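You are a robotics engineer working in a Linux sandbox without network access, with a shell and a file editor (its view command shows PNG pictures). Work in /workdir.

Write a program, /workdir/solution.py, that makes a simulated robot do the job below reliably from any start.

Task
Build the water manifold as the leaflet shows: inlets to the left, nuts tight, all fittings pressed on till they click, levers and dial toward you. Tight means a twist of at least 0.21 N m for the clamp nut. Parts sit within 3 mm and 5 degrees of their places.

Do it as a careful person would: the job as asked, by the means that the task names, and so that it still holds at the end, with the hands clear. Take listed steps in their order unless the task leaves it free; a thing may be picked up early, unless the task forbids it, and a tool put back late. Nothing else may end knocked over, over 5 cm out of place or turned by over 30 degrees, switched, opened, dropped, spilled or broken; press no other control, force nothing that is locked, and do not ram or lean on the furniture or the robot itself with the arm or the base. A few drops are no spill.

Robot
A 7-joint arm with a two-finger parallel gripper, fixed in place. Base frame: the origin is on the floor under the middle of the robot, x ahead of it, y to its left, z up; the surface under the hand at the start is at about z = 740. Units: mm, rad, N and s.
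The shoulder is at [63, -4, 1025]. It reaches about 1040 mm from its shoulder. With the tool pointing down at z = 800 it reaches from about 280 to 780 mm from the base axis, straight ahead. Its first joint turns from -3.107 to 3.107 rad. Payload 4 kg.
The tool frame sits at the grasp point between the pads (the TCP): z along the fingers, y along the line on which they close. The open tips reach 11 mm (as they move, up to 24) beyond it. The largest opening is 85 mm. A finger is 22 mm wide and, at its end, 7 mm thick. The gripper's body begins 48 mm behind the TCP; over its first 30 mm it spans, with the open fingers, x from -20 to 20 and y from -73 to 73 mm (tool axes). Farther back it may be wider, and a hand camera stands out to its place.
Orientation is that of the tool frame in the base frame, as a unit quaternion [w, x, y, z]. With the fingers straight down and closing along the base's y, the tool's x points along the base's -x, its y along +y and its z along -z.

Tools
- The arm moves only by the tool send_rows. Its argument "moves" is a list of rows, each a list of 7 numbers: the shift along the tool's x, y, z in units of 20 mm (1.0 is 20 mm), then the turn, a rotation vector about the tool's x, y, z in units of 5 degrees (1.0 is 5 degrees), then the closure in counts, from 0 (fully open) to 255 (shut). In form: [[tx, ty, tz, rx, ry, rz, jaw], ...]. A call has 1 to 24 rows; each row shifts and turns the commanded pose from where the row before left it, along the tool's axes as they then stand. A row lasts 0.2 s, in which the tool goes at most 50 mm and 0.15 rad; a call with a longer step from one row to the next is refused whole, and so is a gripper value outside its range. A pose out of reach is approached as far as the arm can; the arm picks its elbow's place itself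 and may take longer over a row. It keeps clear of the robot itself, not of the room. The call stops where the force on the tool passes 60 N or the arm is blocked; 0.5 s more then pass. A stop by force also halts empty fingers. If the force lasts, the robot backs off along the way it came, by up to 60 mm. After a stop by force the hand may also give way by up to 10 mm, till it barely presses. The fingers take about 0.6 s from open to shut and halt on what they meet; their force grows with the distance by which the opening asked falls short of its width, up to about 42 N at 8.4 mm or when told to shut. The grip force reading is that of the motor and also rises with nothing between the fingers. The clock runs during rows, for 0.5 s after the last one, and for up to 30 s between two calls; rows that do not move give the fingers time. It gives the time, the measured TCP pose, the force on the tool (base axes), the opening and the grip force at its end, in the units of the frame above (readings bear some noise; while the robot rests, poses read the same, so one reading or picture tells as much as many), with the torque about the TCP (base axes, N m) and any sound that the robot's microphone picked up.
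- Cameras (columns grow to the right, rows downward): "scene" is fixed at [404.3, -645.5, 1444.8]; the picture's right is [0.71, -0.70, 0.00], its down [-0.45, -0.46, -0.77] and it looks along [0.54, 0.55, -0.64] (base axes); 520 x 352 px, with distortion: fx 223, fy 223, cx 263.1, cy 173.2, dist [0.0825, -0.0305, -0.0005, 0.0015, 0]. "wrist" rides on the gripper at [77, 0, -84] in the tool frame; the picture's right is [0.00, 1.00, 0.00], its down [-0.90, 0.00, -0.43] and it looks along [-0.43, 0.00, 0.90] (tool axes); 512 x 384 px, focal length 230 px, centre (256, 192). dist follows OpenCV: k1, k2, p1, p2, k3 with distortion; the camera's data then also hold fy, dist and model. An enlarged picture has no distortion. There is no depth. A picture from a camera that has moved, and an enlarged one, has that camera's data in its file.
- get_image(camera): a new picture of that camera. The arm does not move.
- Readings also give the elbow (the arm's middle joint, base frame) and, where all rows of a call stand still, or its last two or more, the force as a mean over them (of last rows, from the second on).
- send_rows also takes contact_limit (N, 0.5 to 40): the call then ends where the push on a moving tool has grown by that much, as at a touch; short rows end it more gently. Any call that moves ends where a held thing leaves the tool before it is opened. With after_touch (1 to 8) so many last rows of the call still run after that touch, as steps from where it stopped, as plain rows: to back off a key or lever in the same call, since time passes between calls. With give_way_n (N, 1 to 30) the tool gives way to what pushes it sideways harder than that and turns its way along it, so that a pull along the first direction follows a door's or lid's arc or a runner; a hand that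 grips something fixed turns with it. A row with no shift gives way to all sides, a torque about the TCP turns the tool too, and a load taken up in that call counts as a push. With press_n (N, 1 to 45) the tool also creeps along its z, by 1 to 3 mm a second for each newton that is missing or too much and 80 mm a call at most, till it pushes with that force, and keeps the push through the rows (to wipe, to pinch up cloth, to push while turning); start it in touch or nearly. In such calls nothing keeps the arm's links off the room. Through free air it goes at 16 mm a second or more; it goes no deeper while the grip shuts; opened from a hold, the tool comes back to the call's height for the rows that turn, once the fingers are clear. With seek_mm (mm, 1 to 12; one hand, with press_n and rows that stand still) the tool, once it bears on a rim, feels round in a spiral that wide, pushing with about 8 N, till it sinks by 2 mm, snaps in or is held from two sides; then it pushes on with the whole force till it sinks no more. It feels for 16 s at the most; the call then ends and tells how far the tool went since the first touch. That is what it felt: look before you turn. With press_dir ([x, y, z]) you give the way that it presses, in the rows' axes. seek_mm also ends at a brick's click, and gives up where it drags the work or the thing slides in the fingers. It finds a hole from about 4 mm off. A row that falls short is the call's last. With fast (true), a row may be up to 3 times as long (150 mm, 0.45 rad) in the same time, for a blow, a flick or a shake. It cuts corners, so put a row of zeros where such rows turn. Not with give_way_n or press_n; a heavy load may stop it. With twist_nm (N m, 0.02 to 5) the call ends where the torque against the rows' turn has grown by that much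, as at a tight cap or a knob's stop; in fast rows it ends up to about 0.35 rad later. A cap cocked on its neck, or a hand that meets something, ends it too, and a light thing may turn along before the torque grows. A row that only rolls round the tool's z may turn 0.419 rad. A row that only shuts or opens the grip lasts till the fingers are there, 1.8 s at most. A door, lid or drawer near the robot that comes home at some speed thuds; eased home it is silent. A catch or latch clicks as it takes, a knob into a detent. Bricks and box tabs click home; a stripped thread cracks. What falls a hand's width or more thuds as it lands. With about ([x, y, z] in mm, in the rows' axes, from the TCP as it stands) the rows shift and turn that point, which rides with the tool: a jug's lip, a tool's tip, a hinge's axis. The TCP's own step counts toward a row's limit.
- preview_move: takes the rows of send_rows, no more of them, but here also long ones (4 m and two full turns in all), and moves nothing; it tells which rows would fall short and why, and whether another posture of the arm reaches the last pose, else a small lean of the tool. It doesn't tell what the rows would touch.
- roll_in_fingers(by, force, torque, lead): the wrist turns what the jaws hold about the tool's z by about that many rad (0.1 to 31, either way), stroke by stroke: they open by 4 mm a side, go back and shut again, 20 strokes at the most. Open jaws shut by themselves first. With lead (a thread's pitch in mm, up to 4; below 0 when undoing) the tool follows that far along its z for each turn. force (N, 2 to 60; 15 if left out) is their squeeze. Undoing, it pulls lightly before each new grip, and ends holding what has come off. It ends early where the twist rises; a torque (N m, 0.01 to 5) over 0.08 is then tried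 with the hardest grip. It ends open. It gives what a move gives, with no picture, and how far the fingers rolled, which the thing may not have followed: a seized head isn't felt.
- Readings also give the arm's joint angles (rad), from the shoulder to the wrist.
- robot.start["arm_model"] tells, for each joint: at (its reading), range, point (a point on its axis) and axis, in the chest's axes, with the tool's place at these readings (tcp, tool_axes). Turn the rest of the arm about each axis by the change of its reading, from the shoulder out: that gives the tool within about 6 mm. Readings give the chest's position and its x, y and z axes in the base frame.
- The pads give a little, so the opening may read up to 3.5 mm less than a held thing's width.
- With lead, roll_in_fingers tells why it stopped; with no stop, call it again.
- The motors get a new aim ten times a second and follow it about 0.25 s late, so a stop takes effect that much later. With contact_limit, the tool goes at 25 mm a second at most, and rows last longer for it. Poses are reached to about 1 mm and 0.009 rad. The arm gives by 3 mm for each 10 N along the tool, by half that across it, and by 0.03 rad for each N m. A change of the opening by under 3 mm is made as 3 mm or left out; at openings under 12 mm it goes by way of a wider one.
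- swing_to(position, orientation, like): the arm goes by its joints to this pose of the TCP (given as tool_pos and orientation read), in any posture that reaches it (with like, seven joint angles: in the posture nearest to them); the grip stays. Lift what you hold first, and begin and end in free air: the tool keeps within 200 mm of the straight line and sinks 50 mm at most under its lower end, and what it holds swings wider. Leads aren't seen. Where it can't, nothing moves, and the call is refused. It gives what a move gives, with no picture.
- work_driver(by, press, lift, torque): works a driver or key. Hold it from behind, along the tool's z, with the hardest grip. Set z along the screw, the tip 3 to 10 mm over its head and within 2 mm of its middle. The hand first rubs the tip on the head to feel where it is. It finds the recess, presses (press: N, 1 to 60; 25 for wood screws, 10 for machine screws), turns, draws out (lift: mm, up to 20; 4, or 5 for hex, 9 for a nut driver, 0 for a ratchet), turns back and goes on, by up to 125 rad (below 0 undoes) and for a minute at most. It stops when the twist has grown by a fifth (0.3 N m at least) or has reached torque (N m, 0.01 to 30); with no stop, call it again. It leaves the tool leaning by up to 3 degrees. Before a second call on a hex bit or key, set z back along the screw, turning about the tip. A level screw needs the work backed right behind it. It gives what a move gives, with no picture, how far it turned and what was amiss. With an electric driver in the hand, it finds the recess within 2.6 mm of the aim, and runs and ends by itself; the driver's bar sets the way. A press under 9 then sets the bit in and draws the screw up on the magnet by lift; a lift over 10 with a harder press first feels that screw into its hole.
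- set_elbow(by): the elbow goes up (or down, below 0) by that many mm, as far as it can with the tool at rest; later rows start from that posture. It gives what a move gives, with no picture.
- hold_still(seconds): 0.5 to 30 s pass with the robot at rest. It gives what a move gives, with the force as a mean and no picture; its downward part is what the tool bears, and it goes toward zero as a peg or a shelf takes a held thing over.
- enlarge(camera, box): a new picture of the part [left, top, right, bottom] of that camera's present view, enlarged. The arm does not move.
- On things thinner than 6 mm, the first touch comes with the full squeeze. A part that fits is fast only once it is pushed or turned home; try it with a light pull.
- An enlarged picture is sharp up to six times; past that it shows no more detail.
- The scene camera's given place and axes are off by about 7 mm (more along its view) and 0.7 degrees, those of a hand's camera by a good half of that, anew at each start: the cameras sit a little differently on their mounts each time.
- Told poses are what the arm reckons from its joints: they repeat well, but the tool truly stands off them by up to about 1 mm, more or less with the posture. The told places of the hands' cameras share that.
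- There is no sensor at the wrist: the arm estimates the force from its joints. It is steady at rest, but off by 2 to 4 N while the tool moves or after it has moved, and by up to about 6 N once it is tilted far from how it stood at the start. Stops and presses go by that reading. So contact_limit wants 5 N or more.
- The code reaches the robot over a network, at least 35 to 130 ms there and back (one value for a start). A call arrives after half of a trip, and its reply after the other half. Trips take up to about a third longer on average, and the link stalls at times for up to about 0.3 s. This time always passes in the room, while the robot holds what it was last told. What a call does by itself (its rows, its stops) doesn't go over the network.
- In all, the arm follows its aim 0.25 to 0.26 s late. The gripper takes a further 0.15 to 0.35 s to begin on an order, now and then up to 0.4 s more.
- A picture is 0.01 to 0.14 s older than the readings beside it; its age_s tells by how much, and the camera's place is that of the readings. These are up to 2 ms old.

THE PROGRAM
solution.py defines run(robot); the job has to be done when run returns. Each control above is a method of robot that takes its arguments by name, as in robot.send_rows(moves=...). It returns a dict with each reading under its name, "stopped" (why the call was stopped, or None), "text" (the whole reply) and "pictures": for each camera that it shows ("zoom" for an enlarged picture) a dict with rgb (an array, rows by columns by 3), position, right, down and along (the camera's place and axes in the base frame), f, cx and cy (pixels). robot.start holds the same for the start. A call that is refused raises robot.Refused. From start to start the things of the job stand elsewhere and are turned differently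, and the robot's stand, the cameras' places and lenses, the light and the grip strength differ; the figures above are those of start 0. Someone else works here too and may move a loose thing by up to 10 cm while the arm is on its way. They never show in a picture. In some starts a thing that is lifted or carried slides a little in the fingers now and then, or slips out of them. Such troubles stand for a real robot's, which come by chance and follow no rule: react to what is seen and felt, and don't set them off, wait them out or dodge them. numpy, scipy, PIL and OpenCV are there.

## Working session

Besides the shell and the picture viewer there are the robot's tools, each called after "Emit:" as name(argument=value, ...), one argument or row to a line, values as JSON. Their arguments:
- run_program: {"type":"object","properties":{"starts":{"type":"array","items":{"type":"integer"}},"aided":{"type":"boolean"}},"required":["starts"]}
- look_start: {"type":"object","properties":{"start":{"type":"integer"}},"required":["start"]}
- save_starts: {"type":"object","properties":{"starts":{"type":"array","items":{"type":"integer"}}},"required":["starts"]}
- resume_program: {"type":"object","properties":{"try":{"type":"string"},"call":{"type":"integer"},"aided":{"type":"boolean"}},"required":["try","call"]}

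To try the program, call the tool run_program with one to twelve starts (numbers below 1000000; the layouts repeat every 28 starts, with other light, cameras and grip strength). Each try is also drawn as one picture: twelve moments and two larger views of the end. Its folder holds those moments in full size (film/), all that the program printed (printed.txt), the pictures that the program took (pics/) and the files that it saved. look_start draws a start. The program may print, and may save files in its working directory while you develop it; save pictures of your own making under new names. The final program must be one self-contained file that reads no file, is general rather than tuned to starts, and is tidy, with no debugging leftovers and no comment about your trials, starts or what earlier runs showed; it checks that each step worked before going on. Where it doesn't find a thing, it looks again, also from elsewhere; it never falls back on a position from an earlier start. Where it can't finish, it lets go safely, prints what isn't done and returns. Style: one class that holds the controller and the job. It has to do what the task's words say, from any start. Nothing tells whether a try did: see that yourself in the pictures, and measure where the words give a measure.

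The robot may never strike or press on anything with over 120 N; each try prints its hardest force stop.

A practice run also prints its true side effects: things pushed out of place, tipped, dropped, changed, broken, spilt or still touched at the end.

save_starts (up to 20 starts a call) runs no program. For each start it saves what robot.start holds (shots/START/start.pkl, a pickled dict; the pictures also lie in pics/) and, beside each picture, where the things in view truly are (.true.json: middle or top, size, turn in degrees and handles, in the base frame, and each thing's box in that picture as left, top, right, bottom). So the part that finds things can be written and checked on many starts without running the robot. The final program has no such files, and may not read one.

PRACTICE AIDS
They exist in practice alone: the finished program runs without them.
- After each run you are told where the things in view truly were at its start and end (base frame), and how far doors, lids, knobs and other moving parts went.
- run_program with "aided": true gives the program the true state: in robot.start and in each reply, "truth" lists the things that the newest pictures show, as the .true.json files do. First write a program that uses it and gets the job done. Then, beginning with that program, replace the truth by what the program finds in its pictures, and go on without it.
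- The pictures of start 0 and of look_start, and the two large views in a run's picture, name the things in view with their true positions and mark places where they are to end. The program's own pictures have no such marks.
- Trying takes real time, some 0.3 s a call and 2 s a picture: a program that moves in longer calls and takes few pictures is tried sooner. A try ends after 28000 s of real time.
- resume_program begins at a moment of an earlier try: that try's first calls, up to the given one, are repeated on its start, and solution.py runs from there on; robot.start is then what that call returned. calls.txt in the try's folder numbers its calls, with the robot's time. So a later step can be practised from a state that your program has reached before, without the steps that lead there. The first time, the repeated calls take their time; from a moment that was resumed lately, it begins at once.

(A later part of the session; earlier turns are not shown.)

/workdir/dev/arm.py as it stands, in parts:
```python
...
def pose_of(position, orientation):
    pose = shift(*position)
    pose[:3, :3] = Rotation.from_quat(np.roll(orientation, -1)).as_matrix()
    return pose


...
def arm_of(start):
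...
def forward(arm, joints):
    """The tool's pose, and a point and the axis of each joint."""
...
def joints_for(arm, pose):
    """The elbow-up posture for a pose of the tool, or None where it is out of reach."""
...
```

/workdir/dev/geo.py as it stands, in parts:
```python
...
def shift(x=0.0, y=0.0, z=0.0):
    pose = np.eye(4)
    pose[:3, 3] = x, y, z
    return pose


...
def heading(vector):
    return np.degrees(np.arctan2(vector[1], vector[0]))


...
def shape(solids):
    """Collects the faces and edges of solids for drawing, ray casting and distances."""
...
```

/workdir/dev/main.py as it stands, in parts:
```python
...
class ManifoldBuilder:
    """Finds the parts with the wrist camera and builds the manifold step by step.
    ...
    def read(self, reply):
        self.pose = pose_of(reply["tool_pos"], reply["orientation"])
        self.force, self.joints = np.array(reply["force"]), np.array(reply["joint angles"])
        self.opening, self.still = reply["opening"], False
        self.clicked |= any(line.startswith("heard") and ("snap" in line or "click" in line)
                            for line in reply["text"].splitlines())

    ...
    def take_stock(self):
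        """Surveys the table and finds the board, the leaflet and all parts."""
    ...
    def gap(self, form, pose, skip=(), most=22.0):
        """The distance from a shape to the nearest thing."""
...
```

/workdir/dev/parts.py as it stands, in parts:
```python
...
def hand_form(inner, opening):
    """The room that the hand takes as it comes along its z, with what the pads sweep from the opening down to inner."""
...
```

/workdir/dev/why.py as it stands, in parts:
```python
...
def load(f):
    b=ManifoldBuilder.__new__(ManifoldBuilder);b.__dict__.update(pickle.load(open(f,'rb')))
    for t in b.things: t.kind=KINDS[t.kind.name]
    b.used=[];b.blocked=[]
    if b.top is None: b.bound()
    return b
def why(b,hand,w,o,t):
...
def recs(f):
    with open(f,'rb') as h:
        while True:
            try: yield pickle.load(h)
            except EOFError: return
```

```bash
cd /workdir; cat > /tmp/a1.py <<'E'
exec(open('/workdir/dev/why.py').read())
R=list(recs('/workdir/runs/028_start23/rec.pkl'))
st=R[0];arm=arm_of(st);print(arm.points.round(),arm.axes.round(2))
for c,a,r in R[1:4]: print(c,np.round(a.get('moves',[0]),2),r['text'][:600])
P=pose_of(st['tool_pos'],st['orientation']);print(joints_for(arm,P),joints_for(arm,shift(0,0,41)@P))
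R=list(recs('/workdir/runs/028_start21/rec.pkl'))
c,a,r=R[424]
for c,a,r in R[418:426]:
    if 'tool_pos' in r: print(c,r['tool_pos'],r['joint angles'],joints_for(arm_of(R[0]),pose_of(r['tool_pos'],r['orientation'])))
E
timeout 100 python3 /tmp/a1.py
```

```text
[[  60.   -0.  896.]
 [  65.   -0. 1025.]
 [  72.   31. 1233.]
 [  65.   62. 1441.]
 [  57.  268. 1406.]
 [  56.  372. 1388.]
 [  55.  372. 1221.]] [[ 0.    0.    1.  ]
 [-1.   -0.01  0.  ]
 [ 0.   -0.15 -0.99]
 [-1.   -0.01  0.  ]
 [ 0.01 -0.99  0.17]
 [-1.   -0.01  0.  ]
 [ 0.   -0.    1.  ]]
send_rows [[ 0.    0.   -1.03  0.    0.    0.    0.  ]
 [ 0.    0.   -1.03  0.    0.    0.    0.  ]
 [ 0.    0.    0.    0.    0.    0.    0.  ]] t: 1.7
tool_pos: [55.2, 372.5, 1099.2]
orientation: [0.0, 0.0, 1.0, 0.0]
force: [-0.4, 0.9, 2.1]
ft_torque: [-0.2, 0.02, -0.02]
opening: 85.1
finger_force: 0.0
joint angles: [1.375, 0.154, -0.244, 1.525, 0.037, 1.466, 1.52]
elbow: [78.0, 59.9, 1441.1]
joints allow a turn about the tool's z of: [0.873, -1.571]
the forearm leant on something, up to 38 N
chest position: [-0.1, -0.1, 1024.7]
chest axes: [[1.0, 0.0, 0.0], [0.0, 1.0, 0.0], [0.0, 0.0, 1.0]]
hardest press of base, trunk or arm so far: 33 N
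stops so far: 1
stopped in row 3: the arm was blocked (arm near the robot's body); the commanded
send_rows [[ 0.    0.    0.    0.    0.   -0.    0.  ]
 [-0.6  -0.37 -0.02 -0.15 -0.01  0.97  0.  ]
 [-0.63 -0.31 -0.02 -0.15 -0.01  0.97  0.  ]
 [-0.65 -0.26 -0.02 -0.15 -0.    0.97  0.  ]
 [-0.67 -0.2  -0.03 -0.15 -0.    0.97  0.  ]
 [-0.69 -0.14 -0.03 -0.15  0.    0.97  0.  ]
 [-0.7  -0.08 -0.03 -0.15  0.    0.97  0.  ]
 [-0.7  -0.02 -0.03 -0.15  0.    0.97  0.  ]
 [-0.7   0.04 -0.03 -0.15  0.    0.97  0.  ]
 [-0.7   0.1  -0.03 -0.15  0.01  0.97  0.  ]
 [-0.69  0.15 -0.03 -0.15  0.01  0.97  0.  ]
 [-0.67  0.21 -0.03 -0.16  0.01  0.97  0.  ]
 [-0.65  0.27 -0.02 -0.16  0.01  0.97  0.  ]
 [-0.62  0.32 -0.02 -0.16  0.02  0.97  0.  ]
 [-0.6   0.37 -0.02 -0.16  0.02  0.97  0.  ]
 [-0.56  0.42 -0.01 -0.17  0.03  0.96  0.  ]
 [-0.52  0.47 -0.01 -0.17  0.03  0.96  0.  ]
 [-0.48  0.51 -0.   -0.17  0.03  0.96  0.  ]
 [-0.44  0.55  0.   -0.17  0.03  0.96  0.  ]
 [-0.39  0.58  0.01 -0.17  0.04  0.96  0.  ]
 [-0.34  0.61  0.02 -0.17  0.04  0.96  0.  ]
 [-0.29  0.64  0.03 -0.18  0.05  0.95  0.  ]
 [-0.23  0.66  0.04 -0.18  0.05  0.95  0.  ]
 [-0.18  0.68  0.05 -0.18  0.07  0.95  0.  ]] t: 7.1
tool_pos: [331.4, 203.8, 1105.2]
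orientation: [-0.014, 0.819, 0.554, 0.147]
force: [1.0, 0.2, 0.2]
ft_torque: [-0.21, 0.32, 0.07]
opening: 85.1
finger_force: 0.0
joint angles: [0.803, -0.155, 0.15, 1.85, 0.012, 1.148, 0.532]
elbow: [19.0, -50.0, 1441.1]
joints allow a turn about the tool's z of: [3.665, -2.618]
chest position: [-0.1, -0.2, 1024.7]
chest axes: [[1.0, 0.0, 0.0], [0.0, 1.0, 0.0001], [0.0, -0.0001, 1.0]]
hardest press of base, trunk or arm so far: 33 N
stops so far: 1
send_rows [[-0.12  0.69  0.06 -0.18  0.07  0.95  0.  ]
 [-0.06  0.7   0.07 -0.18  0.08  0.95  0.  ]
 [-0.01  0.7   0.08 -0.18  0.08  0.95  0.  ]
 [ 0.05  0.7   0.09 -0.18  0.09  0.94  0.  ]
 [ 0.11  0.69  0.1  -0.18  0.09  0.94  0.  ]
 [ 0.16  0.68  0.11 -0.18  0.11  0.94  0.  ]
 [ 0.21  0.66  0.13 -0.18  0.11  0.94  0.  ]
 [ 0.27  0.64  0.14 -0.18  0.12  0.94  0.  ]
 [ 0.32  0.61  0.15 -0.18  0.12  0.94  0.  ]
 [ 0.36  0.58  0.16 -0.18  0.14  0.93  0.  ]
 [ 0.41  0.55  0.18 -0.18  0.14  0.93  0.  ]
 [ 0.    0.    0.    0.   -0.    0.    0.  ]
 [ 0.    0.    0.    0.    0.    0.    0.  ]] t: 10.2
tool_pos: [463.8, 124.1, 1108.8]
orientation: [-0.03, 0.968, 0.129, 0.213]
force: [1.6, 0.3, -2.0]
mean force: [1.31, 0.69, -1.25]
ft_torque: [-0.09, 0.12, 0.02]
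opening: 85.1
finger_force: 0.0
joint angles: [0.572, -0.049, 0.255, 1.796, 0.038, 0.96, -0.068]
elbow: [46.9, -14.9, 1445.0]
joints allow a turn about the tool's z of: [2.967, -3.142]
chest position: [-0.1, -0.1, 1024.7]
chest axes: [[1.0, 0.0, 0.0], [0.0, 1.0, 0.0], [0.0, 0.0, 1.0]]
hardest press of base, trunk or arm so far: 33 N
stops so far: 1
[ 1.57941484e+00  1.48765024e-01  0.00000000e+00  1.59028229e+00
 -2.92726717e-04  1.40239636e+00  1.56172637e+00] [ 1.57941499e+00  1.38688653e-01  0.00000000e+00  1.47106408e+00
 -2.94868902e-04  1.53169093e+00  1.56168290e+00]
roll_in_fingers [289.1, 430.9, 835.2] [1.576, 0.777, 0.824, 1.679, -0.665, 0.99, -3.056] [ 1.07869433e+00  6.58190224e-01  0.00000000e+00  1.65740304e+00
 -1.42110408e-03  8.27360363e-01  2.66227451e+00]
roll_in_fingers [289.5, 430.6, 834.2] [1.548, 0.763, 0.785, 1.689, -0.658, 0.969, -3.047] [ 1.068624    0.65525345  0.          1.6681367  -0.0211529   0.81147353
  2.69280759]
roll_in_fingers [289.8, 430.7, 833.9] [1.466, 0.721, 0.635, 1.684, -0.539, 0.911, -2.573] None
send_rows [289.7, 430.6, 858.8] [1.48, 0.682, 0.66, 1.662, -0.508, 0.967, -2.597] None
send_rows [290.0, 430.6, 933.7] [1.511, 0.583, 0.712, 1.559, -0.422, 1.15, -2.669] None
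send_rows [289.8, 430.6, 933.7] [1.511, 0.583, 0.712, 1.559, -0.422, 1.15, -2.67] None
```

```bash
cd /workdir; cat > /tmp/a2.py <<'E'
import pickle,glob,sys,re
def recs(f):
    with open(f,'rb') as h:
        while True:
            try: yield pickle.load(h)
            except EOFError: return
for d in sorted(glob.glob('/workdir/runs/02[5-8]_start*')):
    try: R=list(recs(d+'/rec.pkl'))
    except Exception as e: continue
    out=[]
    for i,(c,a,r) in enumerate(R[1:]):
        for l in r['text'].splitlines():
            if 'leant' in l or 'near the robot' in l: out.append((i+1,l[:70],r.get('tool_pos'),r.get('joint angles')))
    last=[l for c,a,r in R[1:] for l in r['text'].splitlines() if 'hardest' in l][-1:]
    print(d.split('/')[-1],last,out[:3])
E
timeout 300 python3 /tmp/a2.py; ls runs/028_start23 runs/028_start23/film; ls shots/23 shots/23/pics
```

```text
025_start1 [] []
025_start2 [] []
025_start3 [] []
025_start4 [] []
025_start5 [] []
025_start6 [] []
026_start1 [] []
026_start2 ['stops so far: 1, the hardest at 60 N'] []
026_start3 [] []
026_start4 [] []
026_start6 [] []
026_start7 [] []
026_start8 [] []
026_start9 [] []
027_start1 ['stops so far: 1, the hardest at 60 N'] []
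027_start10 [] []
027_start11 [] []
027_start12 [] []
027_start13 [] []
027_start14 [] []
027_start15 [] []
027_start16 [] []
027_start17 [] []
027_start18 [] []
027_start6 [] []
027_start7 [] []
028_start20 [] []
028_start21 [] []
028_start22 [] []
028_start23 ['hardest press of base, trunk or arm so far: 33 N'] [(1, 'the forearm leant on something, up to 38 N', [55.2, 372.5, 1099.2], [1.375, 0.154, -0.244, 1.525, 0.037, 1.466, 1.52]), (1, "stopped in row 3: the arm was blocked (arm near the robot's body); the", [55.2, 372.5, 1099.2], [1.375, 0.154, -0.244, 1.525, 0.037, 1.466, 1.52])]
028_start24 [] []
028_start25 [] []
runs/028_start23:
calls.txt
film
film.png
log.txt
pics
printed.txt
rec.pkl
solution.py

runs/028_start23/film:
00_0s.png
01_0s.png
02_0s.png
03_7s.png
04_7s.png
05_7s.png
06_7s.png
07_7s.png
08_7s.png
09_10s.png
10_10s.png
11_10s.png
shots/23:
pics
start.pkl

shots/23/pics:
000_scene.json
000_scene.png
000_scene.true.json
000_wrist.json
000_wrist.png
000_wrist.true.json
```

```bash
cd /workdir; python3 - <<'E'
import cv2,numpy as np
a=cv2.imread('shots/23/pics/000_scene.png');b=cv2.imread('runs/028_start23/film/00_0s.png');c=cv2.imread('runs/028_start23/film/11_10s.png');print(a.shape,b.shape)
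f=lambda x:cv2.resize(x,(int(x.shape[1]*560/x.shape[0]),560))
cv2.imwrite('/tmp/a.png',np.hstack([f(a),f(b)]))
E
cat shots/23/pics/000_scene.json | head -30; cat runs/028_start23/printed.txt
```

```text
(352, 520, 3) (400, 640, 3)
{"position": [400.2, -494.1, 1444.4], "right": [0.999, -0.044, 0.0], "down": [-0.0299, -0.6784, -0.7341], "along": [0.0323, 0.7333, -0.6791], "f": 252.6, "cx": 263.1, "cy": 173.2, "fy": 252.5, "dist": [0.0825, -0.0305, -0.0005, 0.0015, 0], "model": "radial", "age_s": 0.026}Not finished: the arm was stopped. Still to be put in: red bar, blue bar, strap, strap, nut, nut, red valve, red valve, red valve, red valve, cap, cap, blue valve, blue valve, blue valve, blue valve, blue valve, gauge
troubles 1 calls 3 t 10 cpu 0 wall 5
```

View /tmp/a.png

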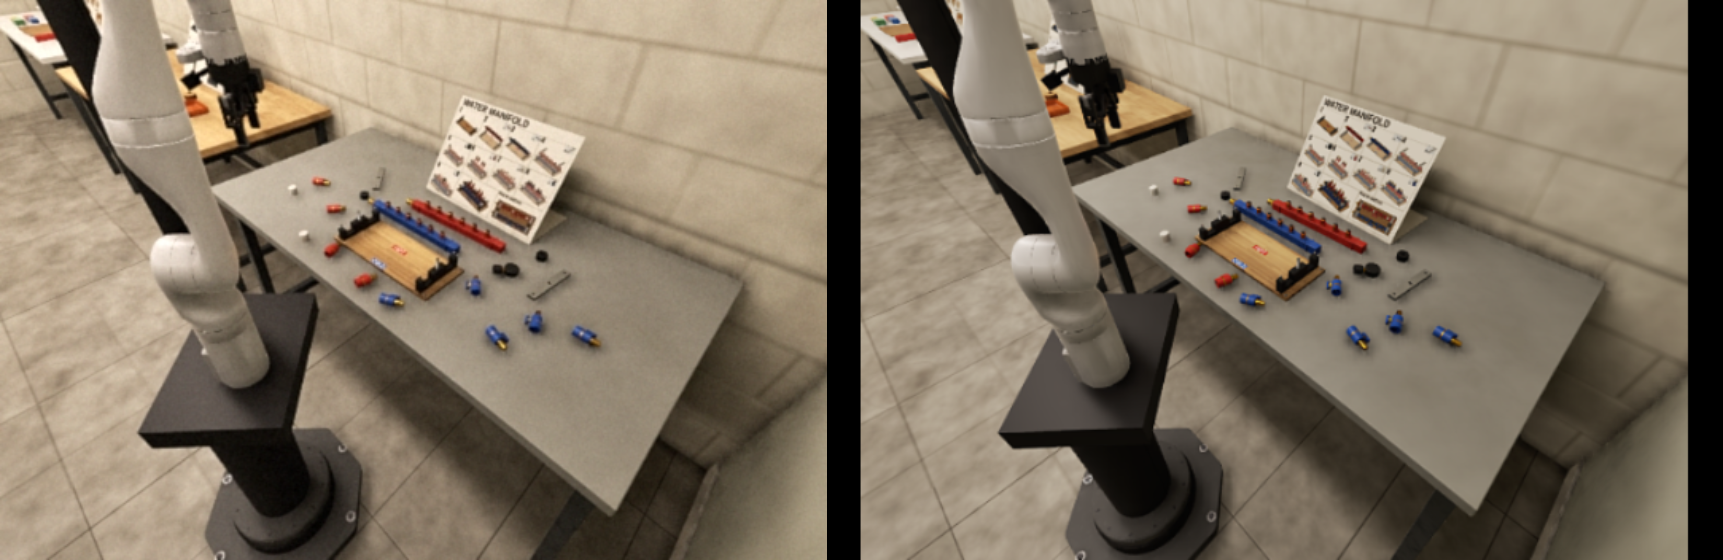

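```bash
cd /workdir; python3 - <<'E'
import cv2,numpy as np,json
ims=[]
for s in (0,1,4,8,9,11,19,21,22,24,26,27):
    a=cv2.imread(f'shots/{s}/pics/000_scene.png');j=json.load(open(f'shots/{s}/pics/000_scene.json'));print(s,j['position'],j['along'])
    cv2.putText(a,str(s),(480,20),0,.7,(0,0,255),2);ims.append(a)
cv2.imwrite('/tmp/a.png',np.vstack([np.hstack(ims[i:i+3]) for i in (0,3,6,9)]))
E
```

```text
0 [404.3, -645.5, 1444.8] [0.5377, 0.549, -0.6399]
1 [223.7, 496.6, 1443.6] [0.4483, -0.412, -0.7933]
4 [220.2, 646.6, 1442.5] [0.0262, -0.416, -0.909]
8 [50.8, -643.9, 1444.6] [0.1059, 0.7462, -0.6573]
9 [399.3, 646.3, 1442.8] [-0.0885, -0.4522, -0.8875]
11 [402.8, 644.4, 1284.8] [0.3478, -0.6837, -0.6416]
19 [401.2, 644.9, 1283.8] [0.1423, -0.6334, -0.7606]
21 [218.1, 646.7, 1442.8] [-0.2374, -0.394, -0.8879]
22 [398.5, 648.2, 1442.2] [-0.1874, -0.2215, -0.957]
24 [397.6, -495.5, 1443.6] [-0.2936, 0.5495, -0.7822]
26 [399.2, -493.1, 1285.7] [-0.1007, 0.8475, -0.5211]
27 [219.8, 495.8, 1442.9] [-0.0219, -0.5064, -0.862]
```

View /tmp/a.png

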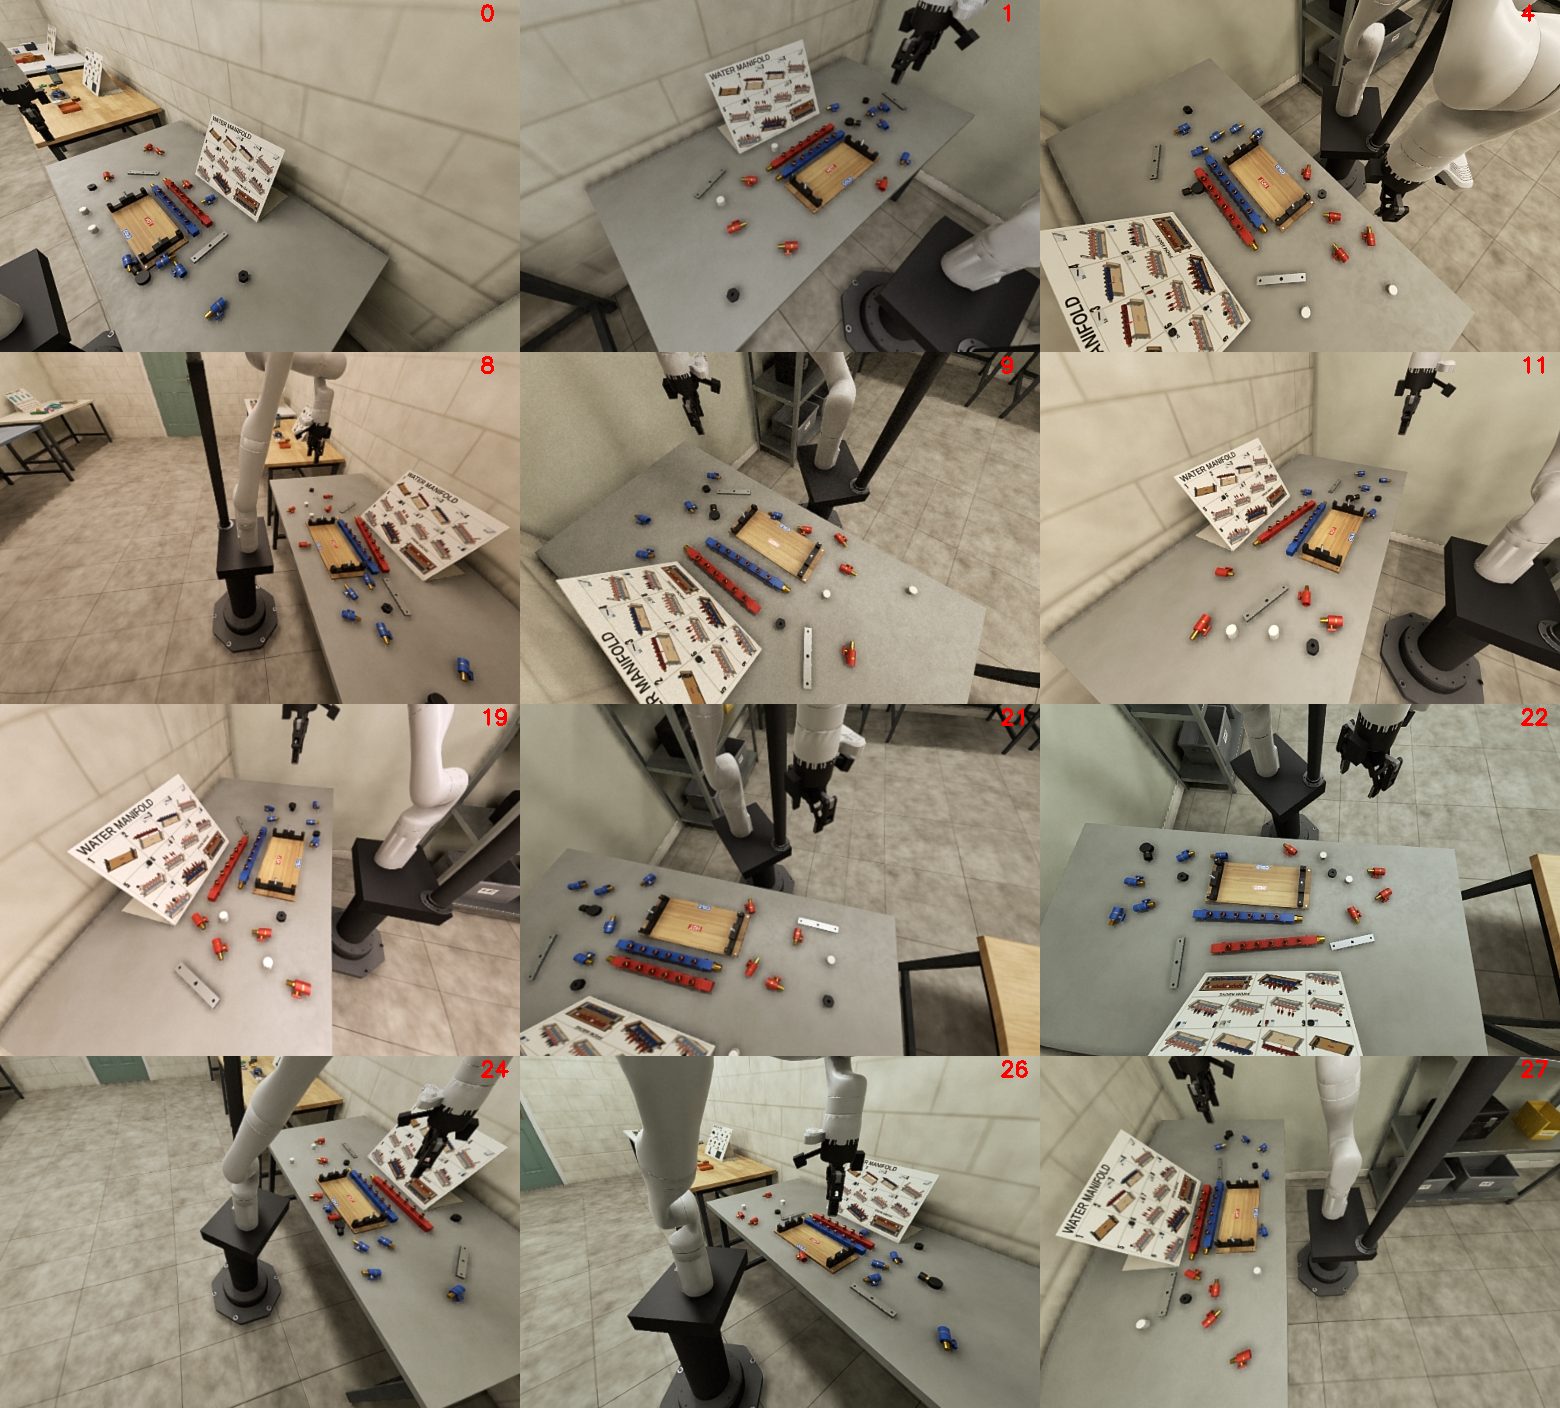

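View /workdir/runs/028_start23/film.png

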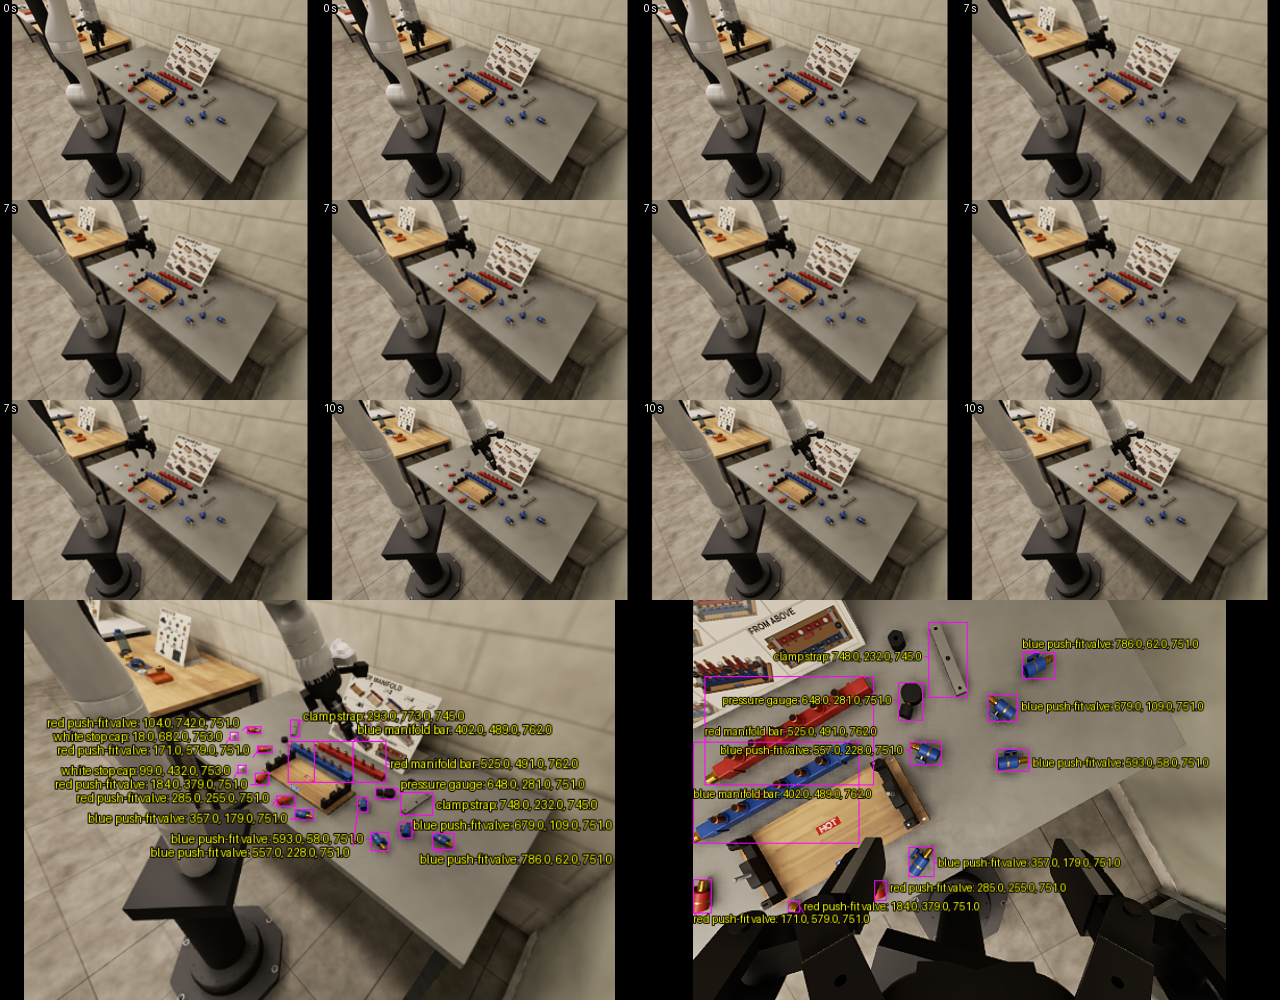

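```bash
cd /workdir; cat > /tmp/m.py <<'E'
import cv2,numpy as np,json
def ray(s,p):
    j=json.load(open(f'shots/{s}/pics/000_scene.json'))
    K=np.array([[j['f'],0,j['cx']],[0,j['fy'],j['cy']],[0,0,1]]);u=cv2.undistortPoints(np.array([[p]],float),K,np.array(j['dist']))[0,0]
    d=u[0]*np.array(j['right'])+u[1]*np.array(j['down'])+np.array(j['along']);return np.array(j['position']),d/np.linalg.norm(d)
def proj(s,P):
    j=json.load(open(f'shots/{s}/pics/000_scene.json'))
    K=np.array([[j['f'],0,j['cx']],[0,j['fy'],j['cy']],[0,0,1]]);Q=(np.array(P,float)-j['position'])@np.array([j['right'],j['down'],j['along']]).T
    Q=Q[(Q[:,2]>0.5*np.hypot(Q[:,0],Q[:,1]))]
    return cv2.projectPoints(Q,np.zeros(3),np.zeros(3),K,np.array(j['dist']))[0][:,0] if len(Q) else []
A=np.zeros((3,3));b=np.zeros(3)
for s,p in ((8,(226,174)),(9,(342,133)),(27,(325,194)),(22,(274,74)),(19,(430,208))):
    o,d=ray(s,p);M=np.eye(3)-np.outer(d,d);A+=M;b+=M@o
c=np.linalg.solve(A,b);print(c)
ims=[]
for s in (4,8,9,19,21,22,23,24,27):
    a=cv2.imread(f'shots/{s}/pics/000_scene.png')
    for z in range(750,1800,50):
        for p in proj(s,[(c[0]+20*np.cos(t),c[1]+20*np.sin(t),z) for t in np.arange(0,6.28,.4)]): cv2.circle(a,tuple(np.round(p).astype(int).tolist()),0,(0,255,0) if z%250 else (0,0,255))
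    ims.append(a)
cv2.imwrite('/tmp/a.png',np.vstack([np.hstack(ims[i:i+3]) for i in (0,3,6)]))
E
timeout 60 python3 /tmp/m.py
```

```text
[-48.31986816 185.4919569  738.23070171]
```

View /tmp/a.png

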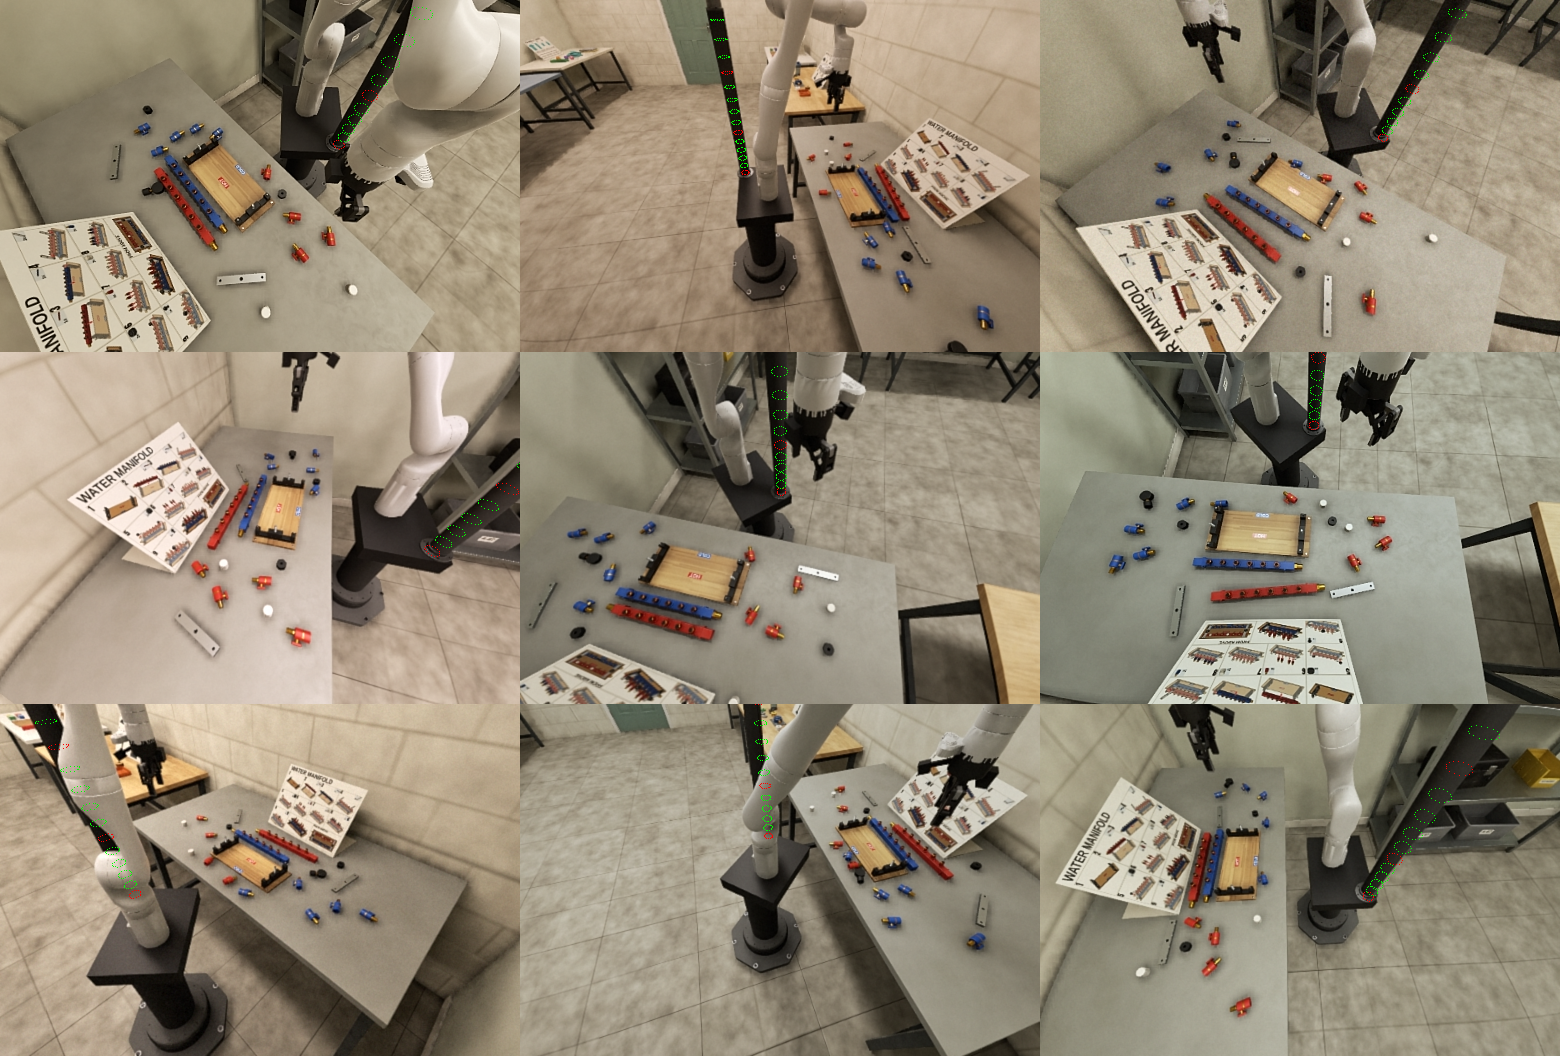

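```bash
cd /workdir; cat > /tmp/a3.py <<'E'
exec(open('/workdir/dev/why.py').read())
for s in (4,6,10,20,21,22,23,25):
    st=pickle.load(open(f'/workdir/shots/{s}/start.pkl','rb'));arm=arm_of(st);P=arm.points
    line=np.linspace(P[3],P[5],50);d=np.linalg.norm(line[:,:2]-(-48,185),axis=1)
    print(s,P[0].round(),P[3].round(),P[5].round(),d.min().round(),[k for k in st.keys()] if s==4 else '')
for s in (20,21,22,25):
    R=list(recs(f'/workdir/runs/028_start{s}/rec.pkl'))
    best=[]
    arm=arm_of(R[0])
    for i,(c,a,r) in enumerate(R[1:]):
        if 'joint angles' in r:
            T,P,_=forward(arm,np.array(r['joint angles']));line=np.linspace(P[3],P[5],30);best.append((np.linalg.norm(line[:,:2]-(-48,185),axis=1).min().round(),i,r['tool_pos'],r['joint angles']))
    print(s,R[1][2]['joint angles'],R[1][2]['tool_pos'],sorted(best)[:3])
E
timeout 300 python3 /tmp/a3.py; python3 - <<'E'
import cv2,numpy as np
ims=[cv2.resize(cv2.imread(f'/workdir/shots/{s}/pics/000_scene.png')[y:y+200,x:x+160],None,fx=4,fy=4,interpolation=cv2.INTER_CUBIC) for s,x,y in ((23,0,0),(8,140,0),(24,180,0))]
cv2.imwrite('/tmp/a.png',np.clip(np.hstack(ims).astype(float)**.7*5.2,0,255).astype('u1'))
E
```

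```text
4 [ 60.   0. 896.] [  65.  176. 1407.] [  56.  477. 1318.] 112.0 ['stopped', 'text', 't', 'tool_pos', 'orientation', 'force', 'ft_torque', 'opening', 'finger_force', 'joint angles', 'elbow', 'chest position', 'chest axes', 'pictures', 'arm_model']
6 [ 60.   0. 897.] [  93.   86. 1436.] [ 178.  378. 1356.] 163.0 
10 [ 60.   0. 896.] [ 100.  126. 1424.] [ 172.  413. 1318.] 158.0 
20 [ 60.  -0. 896.] [  90.  137. 1421.] [ 138.  439. 1345.] 144.0 
21 [ 60.   0. 896.] [  59.   71. 1439.] [ -13.  376. 1410.] 78.0 
22 [ 60.   0. 897.] [  69.  144. 1420.] [  70.  454. 1367.] 117.0 
23 [ 60.  -0. 896.] [  65.   62. 1441.] [  56.  372. 1388.] 109.0 
25 [ 60.   0. 896.] [  95.  118. 1427.] [ 164.  415. 1349.] 154.0 
20 [1.381, 0.316, -0.019, 1.239, 0.007, 1.587, 1.742] [136.7, 438.2, 1120.2] [(np.float64(95.0), 329, [56.2, 637.4, 1109.5], [1.67, 0.475, 0.131, 1.124, -0.028, 1.112, -0.072]), (np.float64(105.0), 283, [-0.2, 499.7, 1109.7], [1.136, 0.216, -0.745, 1.564, 0.314, 1.009, -0.386]), (np.float64(106.0), 284, [-0.1, 499.8, 1109.7], [1.136, 0.218, -0.745, 1.564, 0.314, 1.009, -0.384])]
21 [1.342, 0.199, -0.529, 1.428, 0.099, 1.543, 1.278] [-12.6, 375.4, 1120.1] [(np.float64(92.0), 0, [-12.6, 375.4, 1120.1], [1.342, 0.199, -0.529, 1.428, 0.099, 1.543, 1.278]), (np.float64(138.0), 421, [290.0, 430.6, 933.7], [1.511, 0.583, 0.712, 1.559, -0.422, 1.15, -2.669]), (np.float64(138.0), 424, [289.8, 430.6, 933.7], [1.511, 0.583, 0.712, 1.559, -0.422, 1.15, -2.67])]
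22 [1.534, 0.337, -0.019, 1.21, 0.007, 1.593, 1.59] [69.5, 453.6, 1120.2] [(np.float64(118.0), 0, [69.5, 453.6, 1120.2], [1.534, 0.337, -0.019, 1.21, 0.007, 1.593, 1.59]), (np.float64(177.0), 20, [148.5, 550.8, 1111.5], [1.037, 0.332, -0.578, 1.395, 0.321, 1.052, -0.346]), (np.float64(177.0), 21, [147.6, 551.5, 1110.4], [1.038, 0.335, -0.578, 1.396, 0.323, 1.051, -0.349])]
25 [1.316, 0.272, -0.01, 1.3, 0.002, 1.567, 1.817] [163.0, 415.6, 1120.3] [(np.float64(105.0), 194, [-0.0, 501.6, 1109.4], [1.18, 0.213, -0.684, 1.56, 0.286, 1.004, -0.358]), (np.float64(114.0), 302, [193.5, 580.3, 1109.7], [1.593, 0.372, 0.346, 1.3, -0.119, 1.051, -0.012]), (np.float64(127.0), 705, [154.7, 605.2, 854.4], [1.812, 0.834, 0.356, 1.358, 0.202, 0.864, -1.408])]
```

View /tmp/a.png

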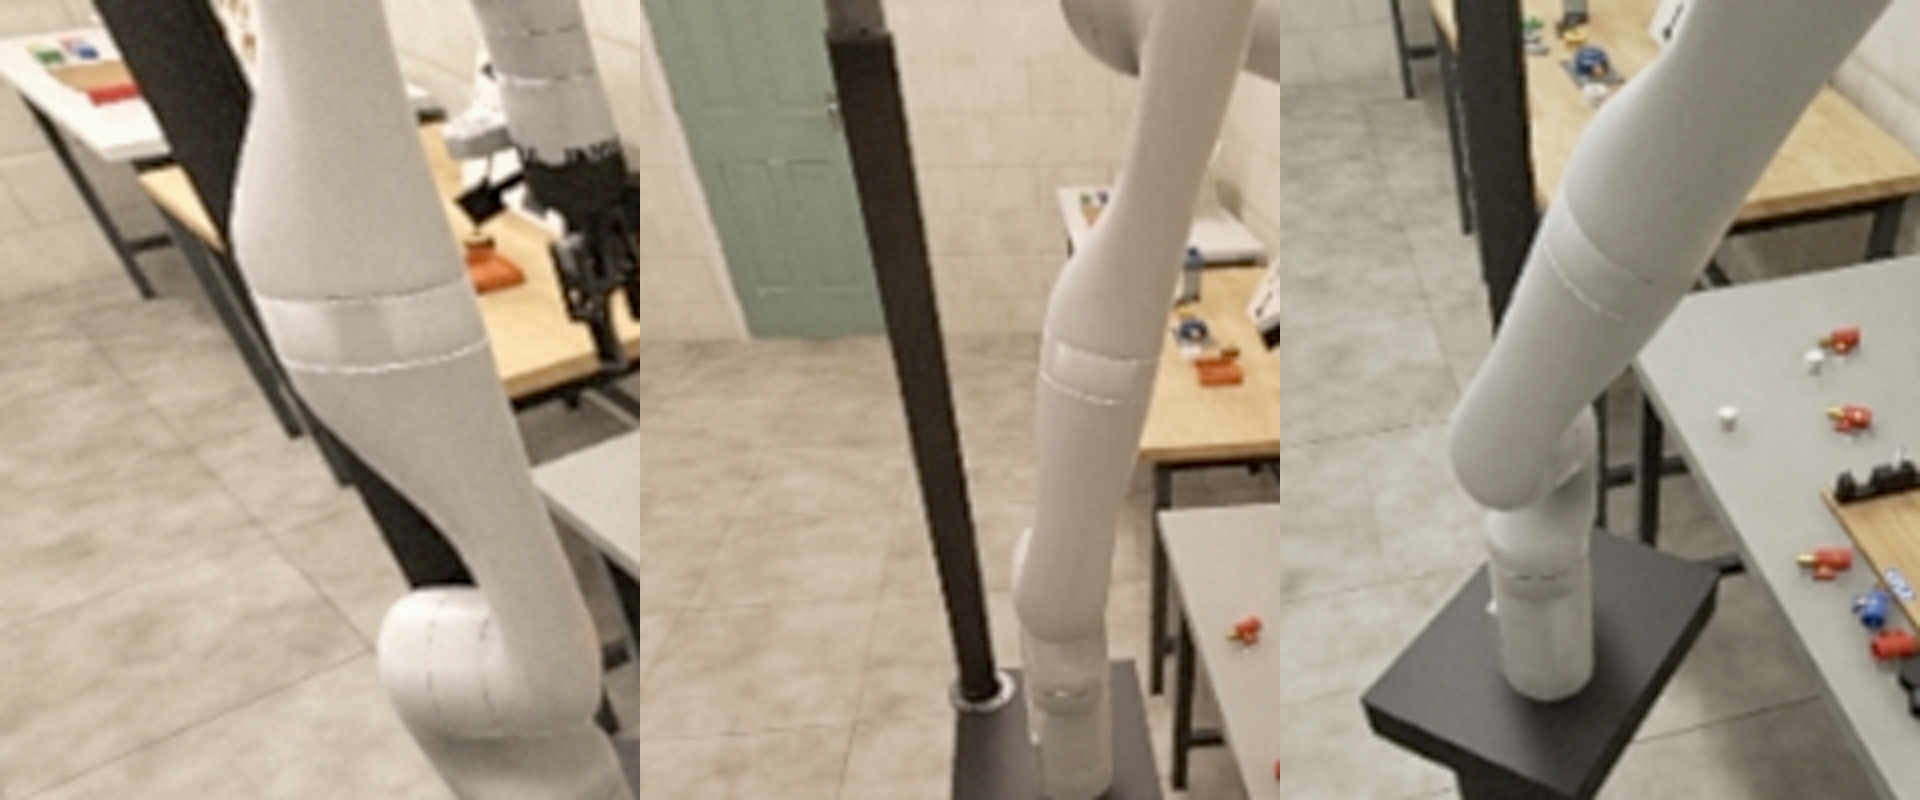

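```bash
cd /workdir; cat dev/replay.py; cat > /tmp/a4.py <<'E'
import sys
exec(open('/workdir/dev/why.py').read())
R=list(recs('/workdir/runs/028_start24/rec.pkl'))
class Rb:
    start=R[0];Refused=KeyError;i=0
    def __getattr__(s,n):
        def f(**k):
            Rb.i+=1;c,a,r=R[Rb.i];assert c==n,(c,n,Rb.i)
            r=dict(r);r['pictures']={k:{**p,'rgb':cv2.imdecode(p['rgb'],1)} for k,p in r['pictures'].items()};return r
        return f
b=ManifoldBuilder(Rb())
try: b.take_stock()
except InterruptedError: pass
for t in b.things: print(t.kind.name,t.pose[:3,3].round(),heading(t.pose[:3,0]),t.low.round(),t.high.round(),b.gap(hand_form(86,86),b.pose,[x for x in b.things if x is not t]))
print(b.pose.round(2),b.opening)
E
timeout 300 python3 /tmp/a4.py; grep -A6 -i leaflet shots/24/pics/000_scene.true.json | head -30
```

```text
# replay.py RUNDIR : re-runs the solution of that run on its recorded replies and dumps fit inputs to RUNDIR/cases.pkl
import pickle,sys,os,copy
run_dir=os.path.abspath(sys.argv[1]);src=sys.argv[2] if len(sys.argv)>2 else run_dir+'/solution.py'
exec(open(src).read());os.makedirs('/tmp/rp',exist_ok=True);os.chdir('/tmp/rp');os.system('rm -rf /tmp/rp/*');DEV.draw=False
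h=open(run_dir+'/rec.pkl','rb')
class Fake:
    class Refused(Exception): pass
    start=pickle.load(h)
    def __getattr__(s,name):
        def f(**a):
            c,args,r=pickle.load(h);assert c==name,(c,name,DEV.n)
            for p in r['pictures'].values(): p['rgb']=cv2.imdecode(p['rgb'],1)
            return r
        return f
DEV.stop_at=int(os.environ.get("STOP",99))
out=open(run_dir+'/cases.pkl','wb')
def snap(s,tag,**k):
    st={a:v for a,v in s.__dict__.items() if a not in('robot','plain')}
    def slim(v): return Record(**{**v.__dict__,'tones':None,'rgb':cv2.imencode('.png',v.rgb)[1],'clear':cv2.imencode('.png',v.clear)[1]})
    ths=[Record(kind=t.kind.name,pose=t.pose,loose=t.loose) for t in s.things];st['things']=ths
    st['held']=None if s.held is None else ths[[t is s.held for t in s.things].index(True)]
    k['views']=[slim(v) for v in k['views']];pickle.dump((tag,DEV.n,st,k),out)
mg=ManifoldBuilder.measure_grasp
def m2(s,views): snap(s,'grasp',views=views,caller=sys._getframe(1).f_code.co_name);return mg(s,views)
ManifoldBuilder.measure_grasp=m2
try: run(Fake())
except (EOFError,AssertionError) as e: print('ended',repr(e))
board [391. 329. 740.] 45.297540542178396 [210. 149. 740.] [571. 509. 815.] 22.0
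red bar [590. 408. 740.] 46.997389904276304 [442. 284. 740.] [721. 547. 785.] 22.0
blue bar [474. 400. 740.] 44.06225796746772 [333. 271. 740.] [600. 546. 785.] 22.0
leaflet [311. 118. 740.] 45.49476957165931 [163. -29. 739.] [ 549.  355. 1011.] -1.2382062574208277
[[-7.100e-01  7.100e-01 -0.000e+00  3.907e+02]
 [ 7.100e-01  7.100e-01 -0.000e+00  3.289e+02]
 [-0.000e+00 -0.000e+00 -1.000e+00  8.345e+02]
 [ 0.000e+00  0.000e+00  0.000e+00  1.000e+00]] 85.2
```

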